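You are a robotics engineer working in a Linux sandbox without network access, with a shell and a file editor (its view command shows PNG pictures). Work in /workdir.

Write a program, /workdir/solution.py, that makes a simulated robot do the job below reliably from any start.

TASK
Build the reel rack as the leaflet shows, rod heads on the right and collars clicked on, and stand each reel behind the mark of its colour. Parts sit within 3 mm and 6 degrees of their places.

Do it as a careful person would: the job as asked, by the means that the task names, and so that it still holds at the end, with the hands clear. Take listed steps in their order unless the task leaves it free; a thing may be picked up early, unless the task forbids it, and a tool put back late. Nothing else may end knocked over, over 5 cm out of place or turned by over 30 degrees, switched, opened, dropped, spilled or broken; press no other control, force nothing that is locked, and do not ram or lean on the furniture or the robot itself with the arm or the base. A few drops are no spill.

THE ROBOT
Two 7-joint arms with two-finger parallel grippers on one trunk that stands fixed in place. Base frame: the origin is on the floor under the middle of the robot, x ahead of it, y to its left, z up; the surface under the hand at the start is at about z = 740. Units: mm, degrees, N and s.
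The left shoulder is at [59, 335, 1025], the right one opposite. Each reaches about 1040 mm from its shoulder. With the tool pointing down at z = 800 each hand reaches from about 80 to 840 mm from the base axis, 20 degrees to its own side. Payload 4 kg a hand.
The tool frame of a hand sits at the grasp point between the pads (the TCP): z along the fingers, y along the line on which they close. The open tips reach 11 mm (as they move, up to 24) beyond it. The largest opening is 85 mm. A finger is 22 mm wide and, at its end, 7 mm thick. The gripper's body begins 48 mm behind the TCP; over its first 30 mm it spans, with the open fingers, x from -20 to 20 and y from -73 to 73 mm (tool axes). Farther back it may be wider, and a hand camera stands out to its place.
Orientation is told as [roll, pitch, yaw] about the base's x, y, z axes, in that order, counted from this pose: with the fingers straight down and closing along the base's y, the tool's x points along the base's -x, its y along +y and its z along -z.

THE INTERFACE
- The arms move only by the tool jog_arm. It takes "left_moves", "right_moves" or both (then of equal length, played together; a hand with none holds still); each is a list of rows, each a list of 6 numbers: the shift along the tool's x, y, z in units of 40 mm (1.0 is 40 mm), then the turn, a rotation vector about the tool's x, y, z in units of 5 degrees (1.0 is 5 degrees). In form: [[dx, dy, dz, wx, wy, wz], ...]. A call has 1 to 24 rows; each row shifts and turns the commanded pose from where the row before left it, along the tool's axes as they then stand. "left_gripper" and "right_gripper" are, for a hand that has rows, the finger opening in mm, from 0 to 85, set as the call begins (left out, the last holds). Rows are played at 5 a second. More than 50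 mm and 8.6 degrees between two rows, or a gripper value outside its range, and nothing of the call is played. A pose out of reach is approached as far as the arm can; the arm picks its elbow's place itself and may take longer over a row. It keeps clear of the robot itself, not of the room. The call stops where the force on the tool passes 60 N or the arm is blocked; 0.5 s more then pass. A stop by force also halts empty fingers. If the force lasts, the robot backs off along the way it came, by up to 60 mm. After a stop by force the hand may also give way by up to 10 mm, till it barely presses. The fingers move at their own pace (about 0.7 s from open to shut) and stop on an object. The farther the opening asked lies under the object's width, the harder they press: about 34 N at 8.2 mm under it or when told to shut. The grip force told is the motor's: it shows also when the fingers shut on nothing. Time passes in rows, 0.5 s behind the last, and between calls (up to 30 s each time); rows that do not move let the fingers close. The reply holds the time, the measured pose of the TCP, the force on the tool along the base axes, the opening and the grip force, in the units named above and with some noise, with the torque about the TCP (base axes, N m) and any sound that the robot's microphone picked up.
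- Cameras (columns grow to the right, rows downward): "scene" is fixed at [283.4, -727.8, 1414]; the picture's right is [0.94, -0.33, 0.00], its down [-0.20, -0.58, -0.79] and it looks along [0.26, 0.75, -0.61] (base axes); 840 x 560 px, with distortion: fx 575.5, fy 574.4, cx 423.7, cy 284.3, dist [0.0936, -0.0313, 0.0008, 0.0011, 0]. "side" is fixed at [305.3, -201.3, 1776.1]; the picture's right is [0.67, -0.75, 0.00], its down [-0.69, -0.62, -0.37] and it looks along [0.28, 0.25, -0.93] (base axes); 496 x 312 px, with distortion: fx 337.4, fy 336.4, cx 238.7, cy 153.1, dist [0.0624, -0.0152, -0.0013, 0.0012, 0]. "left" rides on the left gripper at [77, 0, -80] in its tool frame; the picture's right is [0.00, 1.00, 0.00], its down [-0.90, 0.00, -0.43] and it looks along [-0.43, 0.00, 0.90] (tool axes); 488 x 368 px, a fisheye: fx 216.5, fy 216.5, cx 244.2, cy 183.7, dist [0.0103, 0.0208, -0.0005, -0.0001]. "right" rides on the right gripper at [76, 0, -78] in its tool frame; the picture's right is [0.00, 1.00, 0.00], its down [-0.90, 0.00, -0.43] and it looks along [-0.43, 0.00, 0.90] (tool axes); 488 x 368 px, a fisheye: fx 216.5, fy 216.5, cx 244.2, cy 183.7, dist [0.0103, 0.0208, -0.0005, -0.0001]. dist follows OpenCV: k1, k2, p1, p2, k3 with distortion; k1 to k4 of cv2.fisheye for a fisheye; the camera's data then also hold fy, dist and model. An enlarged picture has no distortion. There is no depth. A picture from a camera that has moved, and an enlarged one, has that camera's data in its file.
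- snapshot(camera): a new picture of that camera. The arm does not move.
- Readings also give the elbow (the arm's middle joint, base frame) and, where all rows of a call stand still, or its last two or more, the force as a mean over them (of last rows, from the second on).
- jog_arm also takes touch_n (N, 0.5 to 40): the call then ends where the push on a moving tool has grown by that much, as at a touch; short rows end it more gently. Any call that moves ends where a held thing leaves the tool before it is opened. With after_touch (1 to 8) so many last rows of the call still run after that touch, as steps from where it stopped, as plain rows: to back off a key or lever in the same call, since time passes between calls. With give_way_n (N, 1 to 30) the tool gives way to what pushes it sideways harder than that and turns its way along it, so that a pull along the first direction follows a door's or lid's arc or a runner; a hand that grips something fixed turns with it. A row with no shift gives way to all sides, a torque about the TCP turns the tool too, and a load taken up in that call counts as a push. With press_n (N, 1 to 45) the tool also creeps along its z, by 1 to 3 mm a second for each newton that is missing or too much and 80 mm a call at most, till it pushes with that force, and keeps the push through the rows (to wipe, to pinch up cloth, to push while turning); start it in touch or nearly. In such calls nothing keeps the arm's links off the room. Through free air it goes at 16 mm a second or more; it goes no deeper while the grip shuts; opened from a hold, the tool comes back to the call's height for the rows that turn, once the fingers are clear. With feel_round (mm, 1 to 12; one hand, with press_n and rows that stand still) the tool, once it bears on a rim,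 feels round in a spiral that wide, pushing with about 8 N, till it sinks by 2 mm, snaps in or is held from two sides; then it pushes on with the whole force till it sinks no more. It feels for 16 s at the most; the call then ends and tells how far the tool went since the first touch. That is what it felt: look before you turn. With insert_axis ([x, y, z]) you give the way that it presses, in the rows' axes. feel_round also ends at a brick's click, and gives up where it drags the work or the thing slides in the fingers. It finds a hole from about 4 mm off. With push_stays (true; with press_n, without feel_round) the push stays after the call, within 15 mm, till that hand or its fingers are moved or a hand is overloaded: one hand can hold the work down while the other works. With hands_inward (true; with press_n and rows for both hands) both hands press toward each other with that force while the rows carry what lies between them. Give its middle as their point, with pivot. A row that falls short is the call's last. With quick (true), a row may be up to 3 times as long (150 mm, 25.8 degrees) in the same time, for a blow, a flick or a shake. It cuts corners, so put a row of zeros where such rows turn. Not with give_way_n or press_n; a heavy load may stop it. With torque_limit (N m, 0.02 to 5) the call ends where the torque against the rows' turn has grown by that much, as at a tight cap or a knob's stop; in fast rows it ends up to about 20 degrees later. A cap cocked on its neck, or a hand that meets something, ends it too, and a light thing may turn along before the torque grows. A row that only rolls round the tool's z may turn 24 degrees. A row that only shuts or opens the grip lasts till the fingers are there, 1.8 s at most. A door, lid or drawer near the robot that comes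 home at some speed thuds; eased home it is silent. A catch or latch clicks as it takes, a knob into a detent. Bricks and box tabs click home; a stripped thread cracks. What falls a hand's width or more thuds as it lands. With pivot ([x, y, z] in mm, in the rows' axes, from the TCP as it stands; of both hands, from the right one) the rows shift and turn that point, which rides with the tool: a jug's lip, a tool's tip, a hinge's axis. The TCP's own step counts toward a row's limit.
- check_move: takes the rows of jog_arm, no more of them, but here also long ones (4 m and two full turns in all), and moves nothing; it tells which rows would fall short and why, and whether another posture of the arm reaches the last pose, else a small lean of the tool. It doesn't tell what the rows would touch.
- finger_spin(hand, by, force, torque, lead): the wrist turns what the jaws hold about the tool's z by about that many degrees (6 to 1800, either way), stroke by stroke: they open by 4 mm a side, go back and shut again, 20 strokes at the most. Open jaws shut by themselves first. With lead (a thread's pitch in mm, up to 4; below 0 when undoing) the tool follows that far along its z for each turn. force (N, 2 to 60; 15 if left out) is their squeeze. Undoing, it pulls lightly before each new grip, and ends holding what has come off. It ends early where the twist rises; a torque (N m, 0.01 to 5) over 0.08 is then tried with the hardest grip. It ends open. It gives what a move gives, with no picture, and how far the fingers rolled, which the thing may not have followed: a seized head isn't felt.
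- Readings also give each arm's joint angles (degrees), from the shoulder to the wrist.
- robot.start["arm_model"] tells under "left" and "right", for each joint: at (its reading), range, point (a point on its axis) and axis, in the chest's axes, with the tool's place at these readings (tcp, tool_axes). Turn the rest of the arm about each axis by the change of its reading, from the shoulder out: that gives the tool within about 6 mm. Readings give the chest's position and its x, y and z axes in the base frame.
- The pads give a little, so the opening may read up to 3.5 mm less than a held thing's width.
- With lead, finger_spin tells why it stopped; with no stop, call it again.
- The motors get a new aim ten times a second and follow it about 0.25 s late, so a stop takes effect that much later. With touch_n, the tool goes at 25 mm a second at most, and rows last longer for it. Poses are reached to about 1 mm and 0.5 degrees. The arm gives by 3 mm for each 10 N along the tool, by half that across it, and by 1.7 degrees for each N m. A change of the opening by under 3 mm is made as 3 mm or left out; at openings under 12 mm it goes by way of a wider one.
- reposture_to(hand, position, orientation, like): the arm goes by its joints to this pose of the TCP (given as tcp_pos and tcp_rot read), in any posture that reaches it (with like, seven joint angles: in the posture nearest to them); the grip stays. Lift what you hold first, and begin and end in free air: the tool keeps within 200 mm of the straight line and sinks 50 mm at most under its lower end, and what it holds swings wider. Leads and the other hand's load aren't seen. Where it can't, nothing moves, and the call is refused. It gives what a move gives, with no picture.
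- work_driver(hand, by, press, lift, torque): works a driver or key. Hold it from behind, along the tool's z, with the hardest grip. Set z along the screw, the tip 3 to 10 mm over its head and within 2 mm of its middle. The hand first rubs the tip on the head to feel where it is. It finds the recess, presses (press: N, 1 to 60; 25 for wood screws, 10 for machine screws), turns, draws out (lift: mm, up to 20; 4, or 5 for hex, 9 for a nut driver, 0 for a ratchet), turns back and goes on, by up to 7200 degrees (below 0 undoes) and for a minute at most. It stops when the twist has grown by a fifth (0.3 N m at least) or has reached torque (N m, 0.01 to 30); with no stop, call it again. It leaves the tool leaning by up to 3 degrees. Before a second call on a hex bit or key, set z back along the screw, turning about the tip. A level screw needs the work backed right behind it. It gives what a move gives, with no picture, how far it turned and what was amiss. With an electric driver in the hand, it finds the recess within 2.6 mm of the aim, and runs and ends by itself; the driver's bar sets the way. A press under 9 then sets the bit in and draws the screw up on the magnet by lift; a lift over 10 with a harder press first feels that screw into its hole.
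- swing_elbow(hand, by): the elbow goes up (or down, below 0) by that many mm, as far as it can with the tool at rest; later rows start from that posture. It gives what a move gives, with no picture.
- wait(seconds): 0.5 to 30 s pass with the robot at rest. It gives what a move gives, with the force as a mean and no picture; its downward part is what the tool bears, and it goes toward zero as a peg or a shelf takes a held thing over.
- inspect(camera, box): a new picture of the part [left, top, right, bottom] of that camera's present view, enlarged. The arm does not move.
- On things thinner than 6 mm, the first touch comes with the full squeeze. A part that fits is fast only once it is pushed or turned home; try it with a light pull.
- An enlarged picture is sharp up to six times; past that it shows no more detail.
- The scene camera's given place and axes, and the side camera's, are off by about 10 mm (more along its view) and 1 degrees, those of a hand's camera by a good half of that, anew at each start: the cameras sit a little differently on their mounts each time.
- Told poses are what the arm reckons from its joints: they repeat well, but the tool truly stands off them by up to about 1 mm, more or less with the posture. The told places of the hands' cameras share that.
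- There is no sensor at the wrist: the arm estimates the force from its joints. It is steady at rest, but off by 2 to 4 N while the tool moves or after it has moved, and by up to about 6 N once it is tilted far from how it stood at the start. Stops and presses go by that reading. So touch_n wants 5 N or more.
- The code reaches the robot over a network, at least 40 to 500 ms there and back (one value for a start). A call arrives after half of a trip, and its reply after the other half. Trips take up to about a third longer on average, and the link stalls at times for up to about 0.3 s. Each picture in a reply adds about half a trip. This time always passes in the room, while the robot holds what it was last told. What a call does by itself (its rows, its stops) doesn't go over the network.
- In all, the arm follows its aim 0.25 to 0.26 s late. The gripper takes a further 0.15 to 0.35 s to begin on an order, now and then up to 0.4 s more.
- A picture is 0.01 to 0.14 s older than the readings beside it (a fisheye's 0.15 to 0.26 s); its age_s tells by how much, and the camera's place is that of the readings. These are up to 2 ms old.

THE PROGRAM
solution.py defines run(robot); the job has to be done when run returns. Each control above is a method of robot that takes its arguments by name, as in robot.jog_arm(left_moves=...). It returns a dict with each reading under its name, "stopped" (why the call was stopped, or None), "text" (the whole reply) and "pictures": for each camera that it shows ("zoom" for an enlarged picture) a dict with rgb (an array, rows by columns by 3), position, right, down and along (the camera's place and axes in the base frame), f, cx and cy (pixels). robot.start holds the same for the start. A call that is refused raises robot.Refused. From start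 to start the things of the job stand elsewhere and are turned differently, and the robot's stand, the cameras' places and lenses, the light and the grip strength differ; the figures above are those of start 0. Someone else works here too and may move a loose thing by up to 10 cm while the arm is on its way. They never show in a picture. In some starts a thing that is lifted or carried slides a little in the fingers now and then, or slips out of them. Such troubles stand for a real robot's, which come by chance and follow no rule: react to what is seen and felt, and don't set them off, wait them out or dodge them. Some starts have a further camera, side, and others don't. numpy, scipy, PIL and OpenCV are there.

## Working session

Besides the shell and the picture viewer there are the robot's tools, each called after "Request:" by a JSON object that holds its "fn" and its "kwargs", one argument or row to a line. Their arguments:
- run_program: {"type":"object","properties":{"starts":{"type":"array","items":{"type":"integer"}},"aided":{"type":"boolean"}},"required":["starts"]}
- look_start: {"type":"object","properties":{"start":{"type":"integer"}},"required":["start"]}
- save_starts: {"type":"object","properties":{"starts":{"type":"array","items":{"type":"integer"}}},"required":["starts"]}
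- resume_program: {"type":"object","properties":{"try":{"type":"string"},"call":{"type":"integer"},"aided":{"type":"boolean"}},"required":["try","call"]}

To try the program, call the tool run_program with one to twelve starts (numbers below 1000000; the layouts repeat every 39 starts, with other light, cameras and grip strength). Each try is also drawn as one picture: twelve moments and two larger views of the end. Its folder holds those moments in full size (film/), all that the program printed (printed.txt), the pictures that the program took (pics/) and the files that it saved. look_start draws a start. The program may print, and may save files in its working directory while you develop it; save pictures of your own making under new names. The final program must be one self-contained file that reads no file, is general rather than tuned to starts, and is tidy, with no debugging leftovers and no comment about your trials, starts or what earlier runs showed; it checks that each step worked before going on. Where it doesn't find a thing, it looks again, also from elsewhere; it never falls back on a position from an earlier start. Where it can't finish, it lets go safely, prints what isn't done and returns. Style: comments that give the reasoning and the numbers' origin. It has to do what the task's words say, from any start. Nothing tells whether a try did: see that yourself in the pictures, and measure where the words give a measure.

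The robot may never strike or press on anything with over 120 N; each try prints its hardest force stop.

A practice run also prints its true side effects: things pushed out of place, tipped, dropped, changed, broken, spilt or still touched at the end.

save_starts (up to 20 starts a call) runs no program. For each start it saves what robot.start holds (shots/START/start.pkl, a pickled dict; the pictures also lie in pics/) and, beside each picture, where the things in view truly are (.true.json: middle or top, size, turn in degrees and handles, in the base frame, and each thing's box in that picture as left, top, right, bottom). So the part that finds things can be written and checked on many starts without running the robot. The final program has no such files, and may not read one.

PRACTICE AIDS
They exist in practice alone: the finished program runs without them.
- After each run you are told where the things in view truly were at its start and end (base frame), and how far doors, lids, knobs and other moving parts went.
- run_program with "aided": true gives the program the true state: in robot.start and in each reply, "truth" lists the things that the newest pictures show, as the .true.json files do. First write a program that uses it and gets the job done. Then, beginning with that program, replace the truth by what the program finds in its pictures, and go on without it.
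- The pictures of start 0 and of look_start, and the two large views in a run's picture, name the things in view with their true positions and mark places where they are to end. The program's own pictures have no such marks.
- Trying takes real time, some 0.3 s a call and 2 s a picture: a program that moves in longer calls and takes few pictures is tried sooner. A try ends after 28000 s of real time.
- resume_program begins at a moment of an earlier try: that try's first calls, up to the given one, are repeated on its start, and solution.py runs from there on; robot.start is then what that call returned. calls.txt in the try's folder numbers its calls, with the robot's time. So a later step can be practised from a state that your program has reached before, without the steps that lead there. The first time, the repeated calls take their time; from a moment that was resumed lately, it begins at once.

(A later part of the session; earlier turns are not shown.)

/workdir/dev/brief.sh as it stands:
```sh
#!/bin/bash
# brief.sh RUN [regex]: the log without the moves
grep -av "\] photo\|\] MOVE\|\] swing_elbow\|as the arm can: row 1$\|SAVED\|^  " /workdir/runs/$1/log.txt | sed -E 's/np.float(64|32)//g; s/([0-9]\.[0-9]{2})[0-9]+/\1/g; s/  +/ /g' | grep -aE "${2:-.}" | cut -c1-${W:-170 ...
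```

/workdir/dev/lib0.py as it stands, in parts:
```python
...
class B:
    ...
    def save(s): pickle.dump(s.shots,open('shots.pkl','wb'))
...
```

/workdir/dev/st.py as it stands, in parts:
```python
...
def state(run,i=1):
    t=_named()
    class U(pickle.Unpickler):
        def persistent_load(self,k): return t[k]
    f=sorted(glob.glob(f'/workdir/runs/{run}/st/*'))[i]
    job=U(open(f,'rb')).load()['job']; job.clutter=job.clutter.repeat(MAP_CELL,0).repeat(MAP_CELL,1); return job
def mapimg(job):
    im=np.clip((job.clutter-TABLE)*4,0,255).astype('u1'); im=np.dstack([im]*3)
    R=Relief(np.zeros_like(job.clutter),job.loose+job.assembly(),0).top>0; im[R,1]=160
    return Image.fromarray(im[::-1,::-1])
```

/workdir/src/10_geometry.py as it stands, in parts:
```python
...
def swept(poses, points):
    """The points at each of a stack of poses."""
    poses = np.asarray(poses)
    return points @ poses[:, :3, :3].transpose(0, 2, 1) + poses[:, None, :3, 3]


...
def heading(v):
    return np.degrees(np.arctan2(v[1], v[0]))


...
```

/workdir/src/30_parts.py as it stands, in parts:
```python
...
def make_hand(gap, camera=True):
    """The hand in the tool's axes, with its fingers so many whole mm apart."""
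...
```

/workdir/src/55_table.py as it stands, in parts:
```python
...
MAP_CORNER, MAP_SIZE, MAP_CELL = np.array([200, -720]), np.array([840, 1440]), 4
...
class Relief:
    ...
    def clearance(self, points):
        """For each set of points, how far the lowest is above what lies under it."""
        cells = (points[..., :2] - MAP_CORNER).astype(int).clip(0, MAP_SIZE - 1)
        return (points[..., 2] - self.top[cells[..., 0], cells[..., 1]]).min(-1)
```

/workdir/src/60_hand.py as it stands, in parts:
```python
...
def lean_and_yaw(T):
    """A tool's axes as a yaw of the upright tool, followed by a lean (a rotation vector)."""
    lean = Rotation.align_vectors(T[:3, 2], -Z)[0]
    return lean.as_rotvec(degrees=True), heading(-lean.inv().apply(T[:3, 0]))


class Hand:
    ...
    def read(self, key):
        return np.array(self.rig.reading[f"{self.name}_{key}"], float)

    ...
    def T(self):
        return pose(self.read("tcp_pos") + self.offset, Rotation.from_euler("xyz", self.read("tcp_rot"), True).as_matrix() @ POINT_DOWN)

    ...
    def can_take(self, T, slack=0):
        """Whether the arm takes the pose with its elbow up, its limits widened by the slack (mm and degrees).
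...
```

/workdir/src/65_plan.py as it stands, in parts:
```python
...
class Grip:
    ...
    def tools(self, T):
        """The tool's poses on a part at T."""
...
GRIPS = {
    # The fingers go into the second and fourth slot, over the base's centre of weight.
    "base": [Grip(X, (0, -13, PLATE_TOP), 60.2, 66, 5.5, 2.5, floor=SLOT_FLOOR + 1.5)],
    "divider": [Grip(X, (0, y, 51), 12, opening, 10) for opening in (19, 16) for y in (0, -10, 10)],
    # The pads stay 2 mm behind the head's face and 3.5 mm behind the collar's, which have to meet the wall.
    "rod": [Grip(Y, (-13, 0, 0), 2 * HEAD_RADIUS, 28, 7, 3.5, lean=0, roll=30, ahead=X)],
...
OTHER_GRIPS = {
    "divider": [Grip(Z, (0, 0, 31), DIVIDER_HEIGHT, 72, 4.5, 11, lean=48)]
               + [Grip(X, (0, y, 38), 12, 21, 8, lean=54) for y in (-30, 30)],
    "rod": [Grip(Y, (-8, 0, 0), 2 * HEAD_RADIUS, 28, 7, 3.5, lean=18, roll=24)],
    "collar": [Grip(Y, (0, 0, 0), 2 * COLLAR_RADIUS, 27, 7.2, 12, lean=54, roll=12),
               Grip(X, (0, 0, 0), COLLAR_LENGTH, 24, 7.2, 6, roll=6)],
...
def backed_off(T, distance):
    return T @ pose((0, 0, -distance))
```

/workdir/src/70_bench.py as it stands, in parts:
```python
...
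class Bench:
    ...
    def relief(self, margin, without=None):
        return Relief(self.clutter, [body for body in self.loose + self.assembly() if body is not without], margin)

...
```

View /workdir/runs/019_start48/film.png

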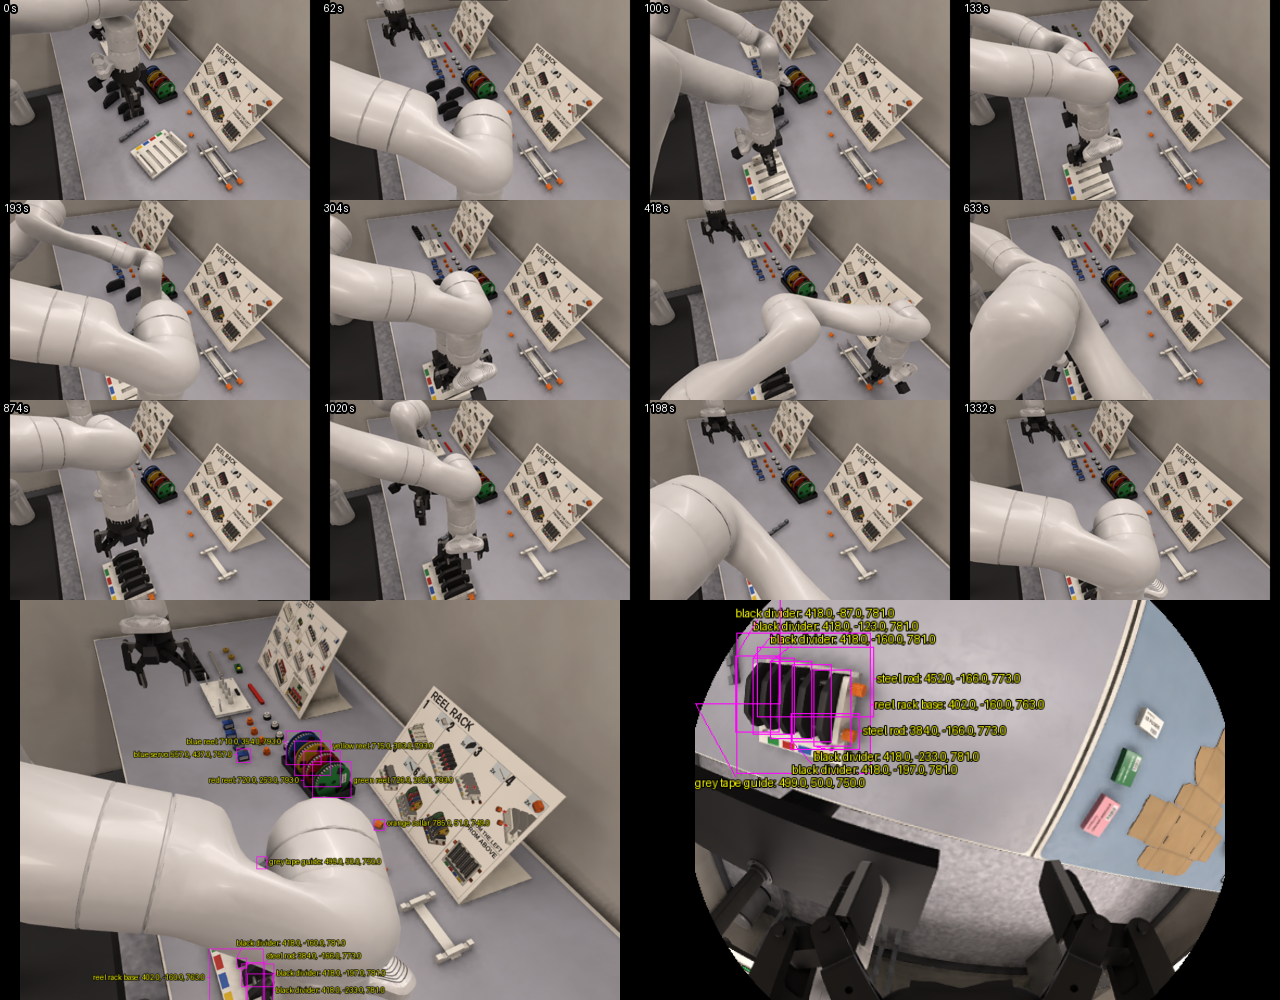

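```bash
cd /workdir && cat src/40_fit.py src/50_detect.py
```

```text
# ----------------------------------------------------------------------------
# Pictures, and fitting shapes to their edges
# ----------------------------------------------------------------------------

CLEAR_EDGE = 0.02  # a fall of tone per pixel that stands out of the grain; the table's brightness is 1
ARM_ERROR = np.array([0.6, 0.6, 0.6, 0.07, 0.07, 0.07])  # how far a tool truly stands off its told pose
EDGE_SIGMA = 1.0   # pixels; fits leave 0.25, but neighbouring samples err alike
HUES = {"red": (2, 11), "orange": (22, 9), "yellow": (44, 13), "green": (128, 30), "blue": (220, 25)}  # middle, half width


def colour_cast(rgb):
    """The table's colour in a hand camera's wide picture, whose upper middle is mostly table."""
    height, width = rgb.shape[:2]
    pixels = rgb[height // 8:height // 2, width // 4:3 * width // 4].reshape(-1, 3).astype(float)
    pixels = pixels[pixels.mean(1) > 0.5 * np.percentile(pixels.mean(1), 75)]
    return np.median(pixels / pixels.mean(1, keepdims=True), 0)


def against_table(rgb, cast):
    """The picture in units of the table's colour. The exposure changes from picture to picture;
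    the table is told from the white parts by being a tenth bluer."""
    rgb = cv2.GaussianBlur(rgb.astype(np.float32), (0, 0), 0.8) / cast.astype(np.float32)
    coarse = cv2.resize(rgb, None, fx=1 / 8, fy=1 / 8, interpolation=cv2.INTER_AREA).reshape(-1, 3)
    light = coarse.mean(1)
    table = (np.ptp(coarse, axis=1) < 0.04 * light) & (light > 0.4 * np.percentile(light, 95))
    return rgb / np.float32(np.percentile(light[table], 60) if table.mean() > 0.04 else 150.0)


def tone_of(rgb, name):
    """A picture in which the named kind of surface is higher than what lies round it."""
    red, green, blue = np.moveaxis(rgb, 2, 0)
    light = (red + green + blue) / 3
    return {"light": lambda: light, "dark": lambda: -light, "grey": lambda: -light, "gleam": lambda: 2 * light,
            "orange": lambda: red - blue, "red": lambda: red - green, "yellow": lambda: (red + green) / 2 - blue,
            "green": lambda: green - red, "blue": lambda: blue - red}[name]()


def mask_of(rgb, name):
    """Where the picture shows the named kind of surface."""
    hue, saturation, value = np.moveaxis(cv2.cvtColor(rgb, cv2.COLOR_RGB2HSV), 2, 0)
    if name in HUES:
        middle, half_width = HUES[name]
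        return (np.abs(wrap(hue - middle)) < half_width) & (saturation > 0.25) & (value > 0.17)
    return {"dark": value < 0.45,
            "grey": (value > 0.25) & (value < 0.88) & (saturation < 0.1),
            "gleam": (value > 0.35) & (saturation < 0.25),
            "table": (value > 0.55) & (value < 1.22) & (saturation < 0.045)}[name]


class Link:
    """A pose that a fit may change. Sigma (mm and degrees, along its own axes) tells how far
    its first value is trusted; without sigma it is fixed."""

    def __init__(self, T, sigma=None):
        self.T, self.first = T.copy(), T.copy()
        self.sigma = None if sigma is None else np.asarray(sigma, float)


class Body:
    """A shape whose pose is the product of a chain of links."""

    def __init__(self, shape, *chain):
        self.shape, self.chain = shape, chain

    @property
    def T(self):
        T = np.eye(4)
        for link in self.chain:
            T = T @ link.T
        return T

    @property
    def points(self):
        return apply(self.T, self.shape.skin)

    @property
    def middle(self):
        return apply(self.T, (self.shape.skin.min(0) + self.shape.skin.max(0)) / 2)

    def motions(self, points):
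        """For each free link, how the points move per mm and degree of it."""
        T = np.eye(4)
        for link in self.chain:
            T = T @ link.T
            if link.sigma is not None:
                axes = np.broadcast_to(T[:3, :3].T, (len(points), 3, 3))
                swing = np.cross(axes, (points - T[:3, 3])[:, None]) * np.pi / 180
                yield link, np.concatenate([axes, swing], 1)


class View(Body):
    """An enlarged picture (a pinhole camera: x right, y down, z ahead) and what hides parts of it."""

    def __init__(self, picture, cast, chain, hands):
        super().__init__(None, *chain)
        self.rgb = against_table(picture["rgb"], cast)
        self.f, self.centre = picture["f"], np.array([picture["cx"], picture["cy"]])
        self.size = np.array(self.rgb.shape[1::-1])
        self.hands, self.screens = list(hands), list(hands)
        self.tone = functools.cache(functools.partial(tone_of, self.rgb))
        self.mask = functools.cache(functools.partial(mask_of, self.rgb))

    def loosened(self, sigma):
        """A copy whose place a fit may change by about sigma."""
        view = copy.copy(self)
        view.chain = Link(self.chain[0].T, sigma), *self.chain[1:]
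        return view

    def project(self, points):
        p = apply(inv(self.T), points)
        return self.centre + self.f * p[..., :2] / np.maximum(p[..., 2:], 1e-3)

    def covers(self, pixels, margin=0.0):
        return ((pixels >= margin) & (pixels <= self.size - 1 - margin)).all(-1)

    def hidden(self, points, of):
        """Which points of a body's outline don't show: behind something, or before its own kind."""
        hidden, eye = np.zeros(len(points), bool), self.T[:3, 3]
        for body in self.screens:
            if body is not of:
                back = inv(body.T)
                ends = eye + 3 * (points - eye) if body.shape is of.shape else points
                hidden |= body.shape.hides(apply(back, ends), apply(back, eye), 0.7)
        return hidden

    def silhouette(self, bodies, margin):
        """A mask of the bodies, grown by the margin."""
        mask = np.zeros(self.size[::-1], np.uint8)
        for body in bodies:
            for _, corners in body.shape.solids:
                corners = (apply(body.T, corners)[:, None] + margin * np.r_[np.eye(3), -np.eye(3)]).reshape(-1, 3)
                corners = corners[apply(inv(self.T), corners)[:, 2] > 10]
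                if len(corners):
                    cv2.fillConvexPoly(mask, cv2.convexHull(self.project(corners).astype(np.int32)), 1)
        return mask

    def mapped(self, image, first, counts, cell):
        """The image's values on a level grid: so many cells along x and y, from the place of the first."""
        lens = np.array([[self.f, 0, self.centre[0] - 0.5], [0, self.f, self.centre[1] - 0.5], [0, 0, 1]])
        to_picture = lens @ inv(self.T)[:3] @ np.array([[*cell * Y, 0], [*cell * X, 0], [*first, 1]]).T
        return cv2.warpPerspective(image.astype(np.float32), to_picture, (int(counts[1]), int(counts[0])),
                                   flags=cv2.INTER_LINEAR | cv2.WARP_INVERSE_MAP)


def sample(image, pixels):
    """Bilinear values at pixels[..., (column, row)]. Pixel centres lie at half numbers."""
    flat = np.asarray(pixels, float).reshape(-1, 2) - 0.5
    values = ndimage.map_coordinates(image, flat.T[::-1], order=1, mode="nearest")
    return values.reshape(np.shape(pixels)[:-1])


def visible_edges(view, body):
    """Places, picture positions, outward picture normals and tones of the edge samples in view."""
    shape, T = body.shape, body.T
    s, eye = shape.samples, apply(inv(T), view.T[:3, 3])
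    seen = shape.facing(eye)
    seen[seen] = ~shape.hides(s[seen, :3], eye, -0.15) | (shape.tones[seen] == "gleam")
    seen[seen] = ~view.hidden(apply(T, s[seen, :3]), body)
    s, tones = s[seen], shape.tones[seen]
    points = apply(T, s[:, :3])
    pixels = view.project(points)
    along = view.project(apply(T, s[:, :3] + 0.1 * s[:, 3:6])) - pixels
    out = view.project(apply(T, s[:, :3] + 0.1 * s[:, 6:9])) - pixels
    normals = unit(along[:, ::-1] * [1, -1])
    normals *= np.sign((normals * out).sum(1))[:, None]
    keep = view.covers(pixels, 4)
    return points[keep], pixels[keep], normals[keep], tones[keep]


def match_edges(view, body, reach):
    """Looks for each visible edge within reach (mm) across it. Gives the samples' places, the
    rates (pixels per mm) at which they cross their edge, the misses (pixels), how clear each
    edge is (0 to 1), and the pixels per mm there."""
    points, pixels, normals, tones = visible_edges(view, body)
    p = apply(inv(view.T), points)
    scale = view.f / p[:, 2]
    rates = np.c_[normals, -(normals * p[:, :2]).sum(1) / p[:, 2]] * scale[:, None] @ view.T[:3, :3].T
    span = np.maximum(reach * scale, 2.5)[:, None]
    steps = np.arange(-np.ceil(span.max(initial=3)) - 2, np.ceil(span.max(initial=3)) + 2.1, 0.5)
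    spots = pixels[:, None] + steps[:, None] * normals[:, None]
    profile = np.zeros((len(points), len(steps)))
    for name in set(tones):
        mine = tones == name
        for side in (-1.5, 0, 1.5):  # three parallel profiles average the grain away
            profile[mine] += sample(view.tone(name), spots[mine] + side * normals[mine, None, ::-1] * [1, -1]) / 3
    fall = -ndimage.gaussian_filter1d(profile, 1.5, axis=1, order=1, mode="nearest") * 2
    fall = np.where(tones[:, None] == "grey", np.abs(fall), fall)  # grey lies before black as well as white
    peaks = (fall >= np.roll(fall, 1, 1)) & (fall > np.roll(fall, -1, 1)) & (np.abs(steps) <= span)
    merit = np.where(peaks, fall * (1 - 0.6 * (steps / span) ** 2), 0)
    rows, best = np.arange(len(points)), merit.argmax(1).clip(1, len(steps) - 2)
    before, top, after = (fall[rows, best + k] for k in (-1, 0, 1))
    misses = steps[best] + 0.25 * (before - after) / np.minimum(before - 2 * top + after, -1e-9)
    clear = np.where(merit.max(1, initial=0) > 0, np.clip(top / CLEAR_EDGE - 0.25, 0, 1), 0)
    return points, rates, np.where(clear > 0, misses, 0), clear, scale


def fit(pairs, reaches=(6, 4, 2.5, 1.5, 1, 0.6)):
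    """Moves all free links of the (view, body) pairs till the bodies' edges lie on the pictures'.
    Gives, for each pair, the share of its visible edge samples that were found in place."""
    links = list({id(link): link for pair in pairs for body in pair for link in body.chain
                  if link.sigma is not None}.values())
    index = {id(link): slice(6 * i, 6 * i + 6) for i, link in enumerate(links)}
    stiffness = np.concatenate([link.sigma for link in links]) ** -2.0
    for reach in reaches:
        rows = []
        for view, body in pairs:
            points, rates, misses, clear, scale = match_edges(view, body, reach)
            J = np.zeros((len(points), 6 * len(links)))
            for sign, mover in ((1, body), (-1, view)):
                for link, motion in mover.motions(points):
                    J[:, index[id(link)]] += sign * np.einsum("nij,nj->ni", motion, rates)
            rows.append((J, misses, clear, np.maximum(reach * scale, 2.5)))
        J, misses, clear, span = (np.concatenate(part) for part in zip(*rows))
        drift = np.concatenate([twist(inv(link.first) @ link.T) for link in links])
        step = np.zeros(len(drift))
        for width in (1.0, 0.6, 0.4, 0.3):  # ever narrower Cauchy weights shed the false matches
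            weights = clear / (1 + ((misses - J @ step) / (0.6 * width * span)) ** 2) ** 2 / EDGE_SIGMA ** 2
            step = np.linalg.solve(J.T * weights @ J + np.diag(stiffness), J.T @ (weights * misses) - stiffness * drift)
        for link in links:
            link.T = link.T @ from_twist(step[index[id(link)]])
    return [agreement(view, body) for view, body in pairs]


def agreement(view, body, tolerance=0.5):
    """The share of the body's visible edge samples with a clear edge within the tolerance (mm) or 1.5 pixels."""
    _, _, misses, clear, scale = match_edges(view, body, 2 * tolerance)
    found = (clear > 0.2) & (np.abs(misses) < np.maximum(tolerance * scale, 1.5))
    return found.sum() / max(len(found), 12)


# ----------------------------------------------------------------------------
# Finding parts on the table
# ----------------------------------------------------------------------------

# For each kind: a point that shows its colour from any side, and the tones to look for.
LOOKS = {"base": ((BAYS[0], MARK_Y, PLATE_TOP), COLOURS), "divider": ((0, 0, 31), ("dark",)),
         "rod": ((-10, 0, 0), ("orange", "gleam")), "collar": ((0, 0, 0), ("orange",)), "guide": ((0, 0, 10), ("grey",)),
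         **{colour: ((9.2, 0, 50), (colour,)) for colour in COLOURS}}


class Lie:
    """One way in which a part can lie: turned so, with its lowest point so high above the table. It looks the
    same after a yaw of 'period', and has to be turned over 'steps' times before it can go into the rack."""

    def __init__(self, kind, axes=np.eye(3), height=0.0, period=360, steps=0):
        self.kind, self.period, self.steps = kind, period, steps
        self.T = pose(Z * (height - (SHAPES[kind].skin @ axes[2]).min()), axes)
        self.anchor, self.tones = apply(self.T, LOOKS[kind][0]), LOOKS[kind][1]

    def propped(self):
        """The ways in which it can lie much like this on or against something."""
        tilts = [np.eye(3)] + [turn(turn(Z, yaw) @ X, 22) for yaw in range(0, 360, 60)]
        return [Lie(self.kind, tilt @ self.T[:3, :3], height, 360, self.steps) for tilt in tilts for height in (0, 18)]


# How parts lie on the bare table, in the order of their steps.
LIES = {
    "base": [Lie("base", height=3)],
    "divider": [Lie("divider", period=180), Lie("divider", turn(X, 90), steps=1), Lie("divider", turn(Y, 90), steps=2)],
    "rod": [Lie("rod", turn(Y, 1.45))],  # on its head and its tip
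    "collar": [Lie("collar", period=180), Lie("collar", turn(Y, 90), period=60, steps=1)],
    "guide": [Lie("guide", period=180), Lie("guide", turn(X, 90), steps=1)],
    **{colour: [Lie(colour), Lie(colour, turn(Y, -90), steps=1)] for colour in COLOURS}}

# How they are laid out at first: the rods on a rest, and the reels in a tote.
AS_DELIVERED = {**{kind: lies[0] for kind, lies in LIES.items()}, "rod": Lie("rod", height=ROD_REST_Z - HEAD_RADIUS),
                **{colour: Lie(colour, height=TOTE_FLOOR) for colour in COLOURS}}

ON_TABLE = [10, 10, 0.4, 0.1, 0.1, 8]  # the freedom of a part whose lie is known
FALLEN = [10, 10, 10, 10, 10, 10]
WORK_AREA = np.array([[270, -620], [900, 620]])  # the table within the arms' reach

# The share of its outline that a part shows at least, in wide and in close pictures. A rod's gleam is faint.
FAR_MERIT = {"base": 0.55, "divider": 0.55, "rod": 0.4, "collar": 0.6, "guide": 0.65, **dict.fromkeys(COLOURS, 0.45)}
CLOSE_MERIT = {"base": 0.6, "divider": 0.55, "rod": 0.28, "collar": 0.8, "guide": 0.65, **dict.fromkeys(COLOURS, 0.5)}


class Part(Body):
    """A part that rests on the table: the first link is its place and yaw, the second how it lies."""

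    def __init__(self, lie, T, sigma=ON_TABLE):
        super().__init__(SHAPES[lie.kind], Link(T, sigma), Link(lie.T))
        self.kind, self.lie, self.merit = lie.kind, lie, 0.0

    def rest_at(self, T):
        self.chain[0].first = self.chain[0].T = level((*T[:2, 3], TABLE), heading(T[:3, 0]))

    def as_it_lies(self):
        """The same part, with its tilt and height made its lie."""
        lie = Lie(self.kind, self.T[:3, :3], self.points[:, 2].min() - TABLE, 360, self.lie.steps)
        part = Part(lie, self.T @ inv(lie.T))
        part.merit = self.merit
        return part


def guesses(view, lie, area, count):
    """The likeliest places of a part that lies so. Its outline is tried at every yaw on every spot of
    its colour, in a map of the picture at the anchor's height with cells of 1 mm."""
    shape, eye, height = SHAPES[lie.kind], view.T[:3, 3], TABLE + lie.anchor[2]
    wanted = np.isin(shape.tones, lie.tones)
    extent = np.linalg.norm(apply(lie.T, shape.samples[wanted, :3]) - lie.anchor, axis=1).max()
    yaws = np.arange(0, lie.period, min(15.0, np.degrees(4 / extent)))  # the far end moves by 4 mm a step
    poses = np.array([level((0, 0, 0), yaw) @ pose(-lie.anchor) @ lie.T for yaw in yaws])
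    rim, area = int(extent + 60), np.asarray(area, int)
    corner = area[0] - rim
    cells = (*corner, height), area[1] + rim - corner, 1
    masks, tones = (np.array([cv2.GaussianBlur(view.mapped(image(tone), *cells), (0, 0), 1.0) for tone in lie.tones])
                    for image in (view.mask, view.tone))
    masks *= 1 - view.mapped(view.silhouette([body for body in view.screens if body.shape is not SHAPES["base"]], 2.0), *cells)
    layer = np.array([lie.tones.index(tone) if tone in lie.tones else 0 for tone in shape.tones])
    seeds = np.argwhere(masks[0, rim:-rim:3, rim:-rim:3] > 0.2) * 3 + rim
    tiles, found = seeds // 48 @ [1000, 1], []
    for tile in np.unique(tiles):  # within a tile, the outline looks much the same
        spots = seeds[tiles == tile]
        near_eye = eye - (*corner + spots.mean(0), height)
        seen = shape.facing(np.einsum("nij,ni->nj", poses[:, :3, :3], near_eye - poses[:, :3, 3])) & wanted
        evenly = (np.arange(40) / 40 * seen.sum(1)[:, None]).astype(int)
        chosen = np.take_along_axis(np.argsort(~seen, 1, kind="stable"), evenly, 1)
        s = shape.samples[chosen]
        rays = [np.einsum("nij,nkj->nki", poses[:, :3, :3], s[..., :3] + 0.1 * way) + poses[:, None, :3, 3] - near_eye
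                for way in (0, s[..., 3:6], s[..., 6:9])]
        at, along, out = (near_eye[:2] - ray[..., :2] * near_eye[2] / np.minimum(ray[..., 2:], -1) for ray in rays)
        normals = unit((along - at)[..., ::-1] * [1, -1])
        normals *= np.sign((normals * (out - at)).sum(-1))[..., None]
        stride = [masks.shape[2], 1]
        inner, outer = ((spots @ stride)[:, None, None] + layer[chosen] * masks[0].size
                        + np.round(at + offset * normals).clip(-rim, rim - 1).astype(int) @ stride for offset in (-1.5, 2.5))
        contrast = np.clip((tones.take(inner) - tones.take(outer)) / 0.15, -0.3, 1)
        score = (masks.take(inner) * (0.3 + contrast)).mean(2)
        found += [(row.max(), *spot, yaws[row.argmax()]) for row, spot in zip(score, spots)]
    places, taken = [], []
    for score, i, j, yaw in sorted(found, reverse=True)[:40 * count]:
        if len(places) < count and score > 0.3 and all(np.hypot(i - k, j - m) > 10 for k, m in taken):
            taken.append((i, j))
            places.append(level([*corner + (i, j), TABLE], yaw) @ pose([*-lie.anchor[:2], 0]))
    return places


def in_sight(view, body):
    """The share of the body's outline that is in the picture and not hidden."""
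    facing = body.shape.facing(apply(inv(body.T), view.T[:3, 3]))
    points = apply(body.T, body.shape.samples[facing, :3])
    return np.mean(view.covers(view.project(points), 4) & ~view.hidden(points, body))


def gleaming(view, rod):
    """The share of the shaft in view that is a bright streak between darker flanks. Without it, any orange knob
    passes for a rod's head, and the grain or a white edge for its gleam."""
    axis = apply(rod.T, np.outer(np.arange(10, ROD_LENGTH - 10, 4), X))
    axis = axis[view.covers(view.project(axis), 4) & ~view.hidden(axis, rod)]
    across = unit(np.cross(rod.T[:3, 0], view.T[:3, 3] - rod.T[:3, 3]))
    light = sample(view.tone("light"), view.project(axis + np.arange(-6, 6.1, 0.5)[:, None, None] * across))
    return np.sum((light[6:-6] - np.maximum(light[:-12], light[12:])).max(0) > 0.03) / max(len(axis), 10)


def refine(part, views, reaches=(4, 3, 2, 1.2, 0.8)):
    """Fits the part to the pictures that show it, which may disagree by a few mm. Its merit is the share of its
    outline that was found, and less if too little is in sight. The full rack hides three quarters of its base."""
    enough = 0.25 if part.kind == "base" and any(isinstance(body, Fitted) for body in views[0].screens) else 0.67
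    shares = np.array([in_sight(view, part) for view in views])
    views, shares = list(itertools.compress(views, shares > 0.45 * enough)), shares[shares > 0.45 * enough]
    if len(views) > 1:
        views = [view.loosened(2 * ARM_ERROR) for view in views]
    agreements = fit([(view, part) for view in views], reaches) if views else []
    if part.kind == "rod":
        agreements = [found * gleaming(view, part) for found, view in zip(agreements, views)]
    part.merit = np.dot(agreements, shares) / max(shares.sum(), enough)
    return part


def find(lies, views, area, count, earlier, close=False):
    """The parts that the pictures show in these lies, best first. In doubt, a part still lies as it did earlier.
    A collar's outline is nearly round: to get its yaw from close pictures, it is fitted from four turns."""
    turns = (0, 45, 90, 135) if close and lies[0].kind == "collar" else (0,)
    kept = [refine(Part(part.lie, part.chain[0].T), views) for part in earlier if len(turns) == 1]
    found = [refine(Part(lie, T @ level((0, 0, 0), yaw)), views)
             for view in views for lie in lies for T in guesses(view, lie, area, count) for yaw in turns]
    return distinct(kept + found, kept)


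def find_base(views, area):
    """The base in the picture that shows it best, while the cameras' places are still unknown, most of all in depth."""
    lie = AS_DELIVERED["base"]
    starts = [(view, shifted(T, depth * unit(apply(T, (0, MARK_Y, PLATE_TOP)) - view.T[:3, 3])))
              for view in views for T in guesses(view, lie, area, 2) for depth in (-12, 0, 12)]
    found = [refine(Part(lie, T, [10, 10, 10, 0.7, 0.7, 8]), [view], (8, 6, 4, 3, 2, 1.2, 0.8)) for view, T in starts]
    return max((base for base in found if base.merit > FAR_MERIT["base"]), key=lambda base: base.merit, default=None)


def find_fallen(kind, views, area):
    """The parts of a kind that close pictures from two sides show, however they lie, best first.
    The pictures tell a height only to some 3 mm, so in doubt a part lies on the bare table."""
    tried = [refine(Part(lie, T, FALLEN), [view], (8, 5, 3, 1.5))
             for view in views for stable in LIES[kind] for lie in stable.propped() for T in guesses(view, lie, area, 2)]
    likely = sorted(tried, key=lambda part: -part.merit)[:20]
    plain = find(LIES[kind], views, area, 2, [], close=True)
    return distinct(plain + [refine(part, views, (9, 6, 4, 2.5, 1.5, 0.8)).as_it_lies() for part in likely], plain)


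def distinct(parts, favoured=()):
    """The parts that don't stand in the place of a better one, best first."""
    kept = []
    for part in sorted(parts, key=lambda part: -part.merit - 0.06 * (part in favoured)):
        if not any(overlap(part, other) for other in kept):
            kept.append(part)
    return kept


def overlap(a, b, margin=0.0):
    """Whether one body reaches into the other, grown by the margin."""
    return any(p.shape.contains(apply(inv(p.T) @ q.T, q.shape.skin), margin).any() for p, q in ((a, b), (b, a)))


def seam_depth(view, T):
    """How much darker than the face round it a close picture shows the seam of a collar at T, on its clearest face."""
    corners, eye = ring(0, COLLAR_RADIUS, n=6), apply(inv(T), view.T[:3, 3])
    faces = np.array([np.linspace(a, b, 20)[4:-4] for a, b in zip(corners, np.roll(corners, -1, 0))
                      if unit(a + b) @ unit(eye * [0, 1, 1]) > 0.4])
    lines = faces + np.outer(COLLAR_SEAM + np.linspace(-1.5, 1.5, 31), X)[:, None, None]
    light = sample(view.tone("light"), view.project(apply(T, lines))).mean(2)
    return (((light[:-10] + light[10:]) / 2 - light[5:-5]) / light.mean(0)).max()


def locate_shaft(views, T):
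    """The pose of a rod that is held near T, and how clearly the worse picture shows it. Steel has a faint outline,
    but a strong gleam where it mirrors the ceiling. In the pads the rod can sink or tip, and hardly swerve."""
    along, up = T[:3, 0], unit(Z - T[2, 0] * T[:3, 0])
    ways, shares = np.array([np.cross(up, along), up]), np.linspace(0.3, 0.95, 26)[:, None]
    lights = [np.where(view.silhouette(view.screens, 0.0), 1.0, view.tone("light")) for view in views]
    best = np.zeros(4)  # the head's and the tip's shift, each to the side and upward
    for spans, counts in (((0, 10, 5, 30), (1, 7, 15, 87)), ((3, 4, 1.4, 1.4), (7, 9, 9, 9)), ((1, 1, 0.4, 0.4), (5, 5, 7, 7))):
        trials = best + grid(*(np.linspace(-span, span, n) for span, n in zip(spans, counts))).reshape(-1, 4)
        head, tip = T[:3, 3] + trials[:, :2] @ ways, T[:3, 3] + ROD_LENGTH * along + trials[:, 2:] @ ways
        axes, scores = head[:, None] + shares * (tip - head)[:, None], []
        for view, light in zip(views, lights):
            across = unit(np.cross(along, view.T[:3, 3] - T[:3, 3]))
            gleam = ROD_RADIUS * unit(np.cross(across, along) + up) @ across
            comb = ((gleam, 1), (gleam - 2, -0.5), (gleam + 2, -0.5), (-4.6, 1), (-3.4, -1), (3.4, -1), (4.6, 1))
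            scores.append(sum(weight * sample(light, view.project(axes + offset * across)).mean(1) for offset, weight in comb))
        winner = np.argmax(sum(scores) - 0.001 * (trials[:, :2] ** 2).sum(1))  # in doubt, the head has stayed
        best = trials[winner]
    swing = Rotation.align_vectors(tip[winner] - head[winner], along)[0].as_matrix()
    return pose(head[winner], swing @ T[:3, :3]), min(score[winner] for score in scores)
```

```bash
cd /workdir && W=230 dev/brief.sh 019_start40 'SETBACK|study|find_again|grasp|=====|seam' | tail -42
```

```text
[116 213s] ===== divider 4 cpu 28 rss 343
[118 216s] find_again divider merit 1.00 [578.13 183.66 771. ] yaw 89.8 true None
[118 216s] grasp left [0. 0. 0.] width 12
[143 253s] ===== divider 5 cpu 30 rss 343
[145 257s] find_again divider merit 1.00 [495.51 239.57 771. ] yaw 69.1 true None
[145 257s] grasp left [ 0. 0. -0.] width 12
[170 295s] ===== back rod cpu 31 rss 343
[173 298s] find_again rod merit 0.51 [ 627.64 -318.4 758. ] yaw 62.7 true None
[173 298s] grasp right [0. 0. 0.] width 17.8
[202 360s] ===== front rod cpu 33 rss 343
[204 363s] find_again rod merit 0.57 [ 671.8 -341.16 758. ] yaw 62.7 true None
[204 363s] grasp right [0. 0. 0.] width 17.8
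[235 432s] ===== back collar cpu 34 rss 343
[238 439s] seam [0. 0.09]
[238 439s] find_again collar merit 1.00 [791.86 -72.71 748.66] yaw -75.5 true None
[238 439s] grasp right [-12. 0. -0.] width 20.0
[253 472s] seam [0.11 0. ]
[253 472s] find_again collar merit 1.00 [495.03 103.73 748.66] yaw -135.5 true None
[253 472s] grasp left [0. 0. 0.] width 20.0
[279 510s] ===== front collar cpu 36 rss 343
[282 515s] seam [0.06 0. ]
[282 515s] find_again collar merit 1.00 [776.01 -14.76 748.66] yaw -105.0 true None
[282 515s] grasp right [ 11.82 -12.09 0. ] width 20.0
[285 518s] SETBACK front collar the collar has moved
[305 573s] study collar [819.03 67.08 748.63] [(0, array([819., 68., 749.]), 1.0), (1, array([815., 77., 768.]), 0.5)] true None
[305 573s] ===== front collar cpu 54 rss 343
[305 573s] SETBACK front collar there is no good grasp on the collar
[330 655s] study collar [819.74 67.22 748.51] [(0, array([819., 67., 749.]), 0.99), (1, array([815., 77., 767.]), 0.48)] true None
[330 655s] ===== front collar cpu 88 rss 343
[330 655s] SETBACK front collar there is no good grasp on the collar
[356 738s] study collar [819.53 67.18 748.53] [(0, array([819., 67., 749.]), 0.96), (1, array([815., 77., 767.]), 0.47)] true None
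[356 738s] ===== front collar cpu 125 rss 343
[359 753s] SETBACK front collar the collar is not where it seemed to be
[389 838s] study collar [628.66 337.63 748.23] [(1, array([627., 337., 748.]), 0.8), (1, array([631., 392., 748.]), 0.8), (1, array([621., 380., 772.]), 0.43)] true None
[389 838s] ===== front collar cpu 165 rss 343
[389 838s] SETBACK front collar there is no good grasp on the collar
[418 926s] study collar [632.01 393.16 748.24] [(1, array([625., 447., 748.]), 0.81), (1, array([630., 393., 748.]), 0.79), (1, array([627., 338., 748.]), 0.74)] true None
[418 926s] ===== front collar cpu 203 rss 343
[418 926s] SETBACK front collar there is no good grasp on the collar
[448 1016s] study collar [627.17 449.07 748.25] [(1, array([629., 502., 748.]), 0.8), (1, array([625., 448., 748.]), 0.79), (1, array([630., 393., 748.]), 0.76)] true None
[448 1016s] ===== front collar cpu 239 rss 343
[448 1016s] SETBACK front collar there is no good grasp on the collar
```

View /workdir/runs/019_start40/film.png

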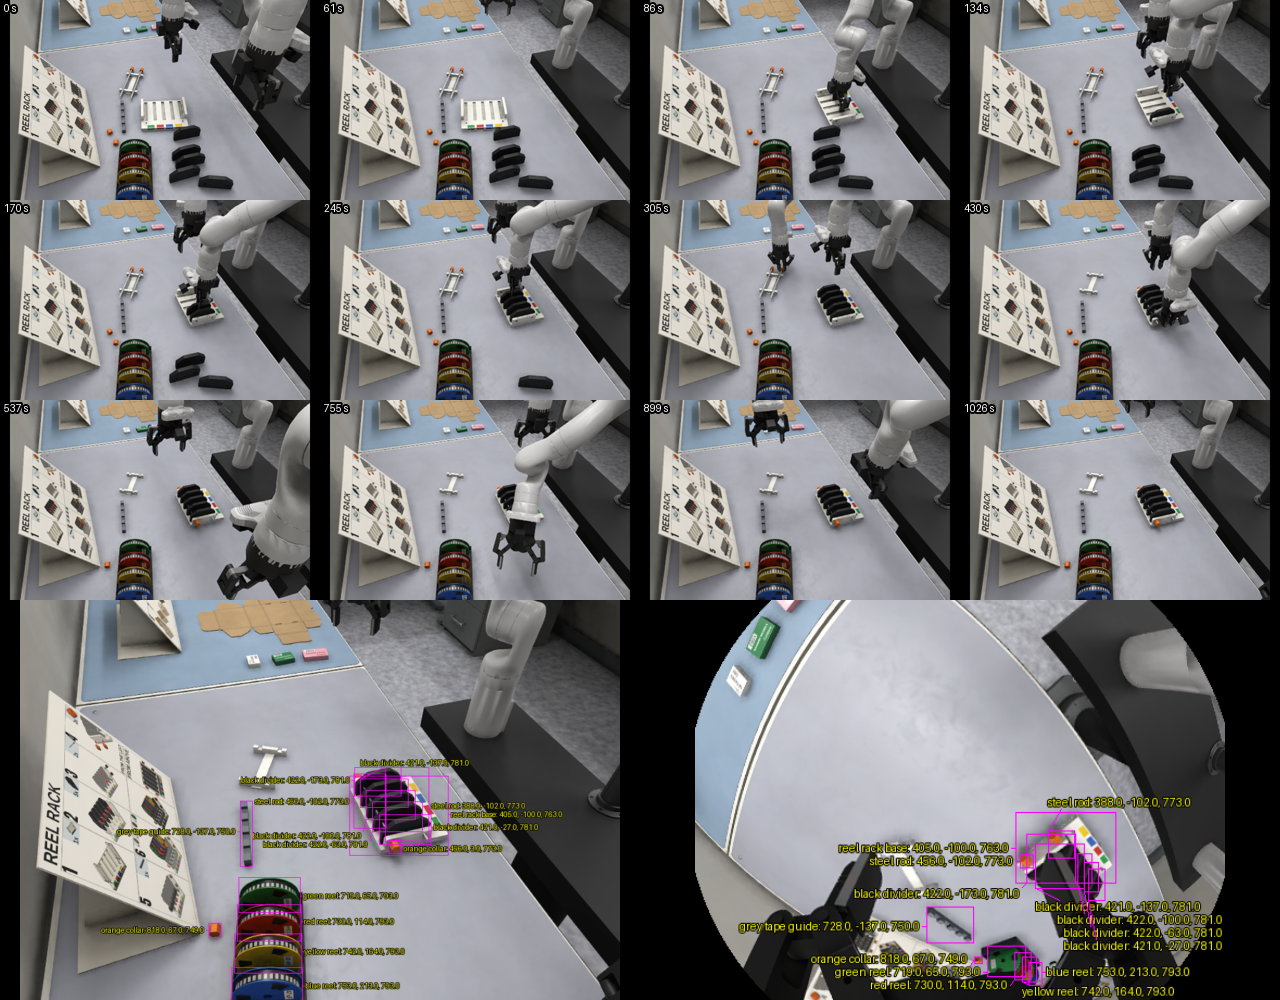

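```bash
cd /workdir && cat dev/st.py; ls runs/019_start40/st; cat dev/hooks.py | head -90
```

```text
# loads a saved job state offline
exec(open('/workdir/dev/tk.py').read())
def LOG(*a): print(*a)
def DRAW(*a): pass
def TRUE(*a): pass
def _named():
    g=globals(); t={('class',k):v for k,v in g.items() if isinstance(v,type) and v.__module__==Job.__module__}
    t.update({('shape',k):v for k,v in SHAPES.items()})
    t.update({('lie',k,i):l for k,v in LIES.items() for i,l in enumerate(v)})
    t.update({('deliv',k):v for k,v in AS_DELIVERED.items() if v not in LIES[k]})
    t.update({('grip',k,i):l for k,v in GRIPS.items() for i,l in enumerate(v)})
    t.update({('ogrip',k,i):l for k,v in OTHER_GRIPS.items() for i,l in enumerate(v)})
    t.update({('seat',s.name):s for s in SEATS}); t[('robot',)]=None
    return t
def state(run,i=1):
    t=_named()
    class U(pickle.Unpickler):
        def persistent_load(self,k): return t[k]
    f=sorted(glob.glob(f'/workdir/runs/{run}/st/*'))[i]
    job=U(open(f,'rb')).load()['job']; job.clutter=job.clutter.repeat(MAP_CELL,0).repeat(MAP_CELL,1); return job
def mapimg(job):
    im=np.clip((job.clutter-TABLE)*4,0,255).astype('u1'); im=np.dstack([im]*3)
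    R=Relief(np.zeros_like(job.clutter),job.loose+job.assembly(),0).top>0; im[R,1]=160
    return Image.fromarray(im[::-1,::-1])
000_t0.0.pkl
021_t39.6.pkl
038_t90.0.pkl
065_t135.4.pkl
091_t174.7.pkl
116_t212.7.pkl
143_t253.3.pkl
170_t294.7.pkl
202_t360.3.pkl
235_t431.6.pkl
279_t510.0.pkl
305_t573.3.pkl
330_t654.9.pkl
356_t738.2.pkl
389_t837.5.pkl
418_t925.8.pkl
448_t1016.5.pkl


# ---- development hooks (never part of the final file) ----
import pickle as _pk, time as _tm, os as _os, traceback as _tb, sys as _sys, glob as _gl
_os.environ['OMP_NUM_THREADS']='1'; cv2.setNumThreads(1)
np.set_printoptions(precision=2,suppress=True,linewidth=200)
_log=open('log.txt','w',buffering=1); _state=dict(n=0,truth={},rig=None,pic=None,tr=None)
def LOG(*a):
    r=_state['rig']; print('[%d %.0fs]'%(_state['n'],r.reading.get('t',0) if r else 0),*a,file=_log)
_call=Rig.call
def _where():
    f=_sys._getframe(2); names=[]
    while f and f.f_code.co_name!='run':
        if f.f_code.co_name not in('play','move','attempt','_photo2','photograph','look','<lambda>','<listcomp>','_fa2'): names.append(f.f_code.co_name)
        f=f.f_back
    return '/'.join(names[:2][::-1])
def _call2(self,control,**k):
    _state['rig']=self; r=_call(self,control,**k); _state['n']+=1
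    if control=='inspect': _state['pic']=r['pictures']['zoom']; _state['tr']=r.get('truth')
    else:
        hs=[h for h in('left','right') if h+'_moves' in k or k.get('hand')==h] or ['left','right']
        LOG('MOVE' if control=='jog_arm' else control,_where(),' '.join('%s=%s'%(a.replace('left_','').replace('right_',''),len(b) if 'moves' in a else b) for a,b in k.items()),*['%s %s %s F%s g%.1f/%.0f q%s'%(h[0],r[h+'_tcp_pos'],r[h+'_tcp_rot'],r[h+'_force'],r[h+'_finger_gap'],r[h+'_grasp_force'],[round(x) for x in r[h+'_joint angles']]) for h in hs if h+'_tcp_pos' in r],
            (r['stopped'] or '')[:140])
        for l in r['text'].split('\n'):
            if l and not l.startswith(('chest','t:','stopped','truth','left joints','right joints',*[h+'_'+k for h in('left','right') for k in('tcp','force','moment','finger','grasp','joint','elbow','mean')])): LOG('TEXT',l)
    return r
Rig.call=_call2
_photo=Hand.photograph
def _photo2(self,*a,**k):
    v=_photo(self,*a,**k)
    tag='/'.join(_sys._getframe(i).f_code.co_name for i in (3,2,1)); v.n=_state['n']
    d=dict(_state['pic'],tool=v.chain[0].T.copy(),mount=self.mount.T.copy(),cast=self.cast,gap=self.gap,hand=self.name,tag=tag,truth=_state['tr'],other=(self.rig.other(self).T,self.rig.other(self).gap))
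    j=_state.get('job')
    if j is not None:
        d['rack']=j.rack.T if j.rack else None; d['load']=(j.load.kind,j.load.hand.name,j.load.T) if j.load else None; d['fitted']=list(j.fitted)
    d.pop('rgb'); _os.makedirs('v',exist_ok=True); _pk.dump(d,open('v/%03d.pkl'%_state['n'],'wb')); cv2.imwrite('v/%03d.png'%_state['n'],_state['pic']['rgb'][...,::-1])
    LOG('photo',self.name,tag,'f=%d'%d['f']); return v
Hand.photograph=_photo2
def TRUE(word,near):
    tr=[t for t in (_state['tr'] or []) if word in t['name']]
    t=min(tr,key=lambda t:np.linalg.norm(t['centre']-near),default=None)
    return t and (t['centre'],t.get('yaw'),t.get('tilt'))
def DRAW(views,bodies):
    for v in views:
        im=(255*np.clip(v.rgb/1.5,0,1)**.7).astype('u1')[...,::-1].copy()
        for b in bodies:
            _,px,n,_=visible_edges(v,b); _,_,m,c,sc=match_edges(v,b,1.0)
            for p,mm,cc,s in zip(px,m,c,sc): cv2.circle(im,(int(p[0]),int(p[1])),1,(0,255,0) if cc>.2 and abs(mm)<max(1.5,.5*s) else (255,0,255),-1)
        _os.makedirs('o',exist_ok=True); cv2.imwrite('o/%03d.jpg'%v.n,im)
_ag=agreement
def agreement(view,body,tolerance=0.5):
    a=_ag(view,body,tolerance)
    if tolerance>1: LOG('second look',getattr(body,'kind',''),'%.2f'%a)
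    return a
def _named():
    g=globals(); t={('class',k):v for k,v in g.items() if isinstance(v,type) and v.__module__==Job.__module__}
    t.update({('shape',k):v for k,v in SHAPES.items()})
    t.update({('lie',k,i):l for k,v in LIES.items() for i,l in enumerate(v)})
    t.update({('deliv',k):v for k,v in AS_DELIVERED.items() if v not in LIES[k]})
    t.update({('grip',k,i):l for k,v in GRIPS.items() for i,l in enumerate(v)})
    t.update({('ogrip',k,i):l for k,v in OTHER_GRIPS.items() for i,l in enumerate(v)})
    t.update({('seat',s.name):s for s in SEATS})
    return t
def SAVE(job,name=''):
    ids={id(v):k for k,v in _named().items()}; ids[id(job.rig.robot)]=('robot',)
    class P(_pk.Pickler):
        def persistent_id(self,o): return ids.get(id(o))
    _os.makedirs('st',exist_ok=True)
    with open('st/%03d_t%.1f.pkl'%(_state['n'],job.rig.reading['t']),'wb') as f:
        c=job.clutter; job.clutter=c[::MAP_CELL,::MAP_CELL].copy(); P(f).dump(dict(job=job,n=_state['n'])); job.clutter=c
    LOG('=====',name,'cpu %.0f'%_tm.process_time(),'rss',__import__('resource').getrusage(0).ru_maxrss//1024)
def RESUME(robot):
    """the state named in /workdir/tmp/resume_START (a path), if this is a resumed try"""
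    if 'arm_model' in robot.start and robot.start['t']==0: return None
    path=open('/workdir/tmp/resume_%s'%_os.getcwd().split('start')[-1]).read().strip()
    t=_named(); t[('robot',)]=robot
    class U(_pk.Unpickler):
        def persistent_load(self,k): return t[k]
    d=U(open(path,'rb')).load(); job=d['job']; _state['n']=d['n']; _state['rig']=job.rig
    job.clutter=job.clutter.repeat(MAP_CELL,0).repeat(MAP_CELL,1)
    LOG('RESUMED',path,'t then',job.rig.reading['t'],'now',robot.start.get('t'))
    return job
```

```bash
cd /workdir/dev && cat > t40.py <<'E'
exec(open('st.py').read())
job=state('019_start40',11)
part=min((p for p in job.loose if p.kind=='collar'),key=lambda p:np.linalg.norm(p.middle-[818,67,749]))
print(part.middle,heading(part.T[:3,0]),part.lie.steps)
im=mapimg(job); im.save('/workdir/tmp/map.png')
reliefs=[job.relief(m,without=part) for m in (0,2,5)]
for rank,grip in enumerate(OTHER_GRIPS['collar']+GRIPS['collar']):
    rows=[]
    for tool in grip.tools(part.T):
        for hand in job.rig.hands:
            ok=hand.can_take(tool) and hand.can_take(backed_off(tool,40))
            if not ok: continue
            points=swept([backed_off(tool,b) for b in (0,15,40)],make_hand(grip.opening).skin)
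            c=[r.clearance(points).min() for r in reliefs]
            P=points.reshape(-1,3); cells=(P[:,:2]-MAP_CORNER).astype(int).clip(0,MAP_SIZE-1); d=P[:,2]-reliefs[0].top[cells[:,0],cells[:,1]]
            rows.append((c[0],hand.name,lean_and_yaw(tool),P[d.argmin()].round()))
    rows.sort(key=lambda r:-r[0]); print(rank,len(rows)); [print('  ',r) for r in rows[:5]]
E
python3 t40.py
```

```text
[818.73  67.55 748.54] 78.34180890928583 0
0 10
   (np.float64(-58.55697488915848), 'right', (array([ 45.45, -16.28,   0.  ]), np.float64(75.66578527206447)), array([763.,  46., 781.]))
   (np.float64(-58.55697488915848), 'right', (array([ 45.45, -16.28,   0.  ]), np.float64(-104.33421472793555)), array([763.,  46., 781.]))
   (np.float64(-60.03123077515477), 'right', (array([ 39.64, -14.88,   0.  ]), np.float64(76.03450664747079)), array([763.,  46., 780.]))
   (np.float64(-60.03123077515477), 'right', (array([ 39.64, -14.88,   0.  ]), np.float64(-103.96549335252922)), array([763.,  46., 780.]))
   (np.float64(-65.55482346514236), 'right', (array([ 26.4 , -18.26,   0.  ]), np.float64(75.11385942421686)), array([763.,  47., 774.]))
1 5
   (np.float64(-29.607309524039238), 'left', (array([  2.35, -18.8 ,   0.  ]), np.float64(169.2928680526081)), array([731.,  73., 814.]))
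   (np.float64(-30.40486108010373), 'left', (array([ -9.6 , -16.33,   0.  ]), np.float64(167.39055967081626)), array([738., 103., 814.]))
   (np.float64(-30.731208293170425), 'left', (array([ -3.64, -17.63,   0.  ]), np.float64(168.34171359337108)), array([728.,  53., 813.]))
   (np.float64(-40.56627236130362), 'left', (array([ -4.85, -23.51,   0.  ]), np.float64(168.34168099253424)), array([777.,  93., 804.]))
   (np.float64(-49.7370687648895), 'left', (array([ -6.06, -29.38,   0.  ]), np.float64(168.3416476571936)), array([777.,  93., 794.]))
2 0
```

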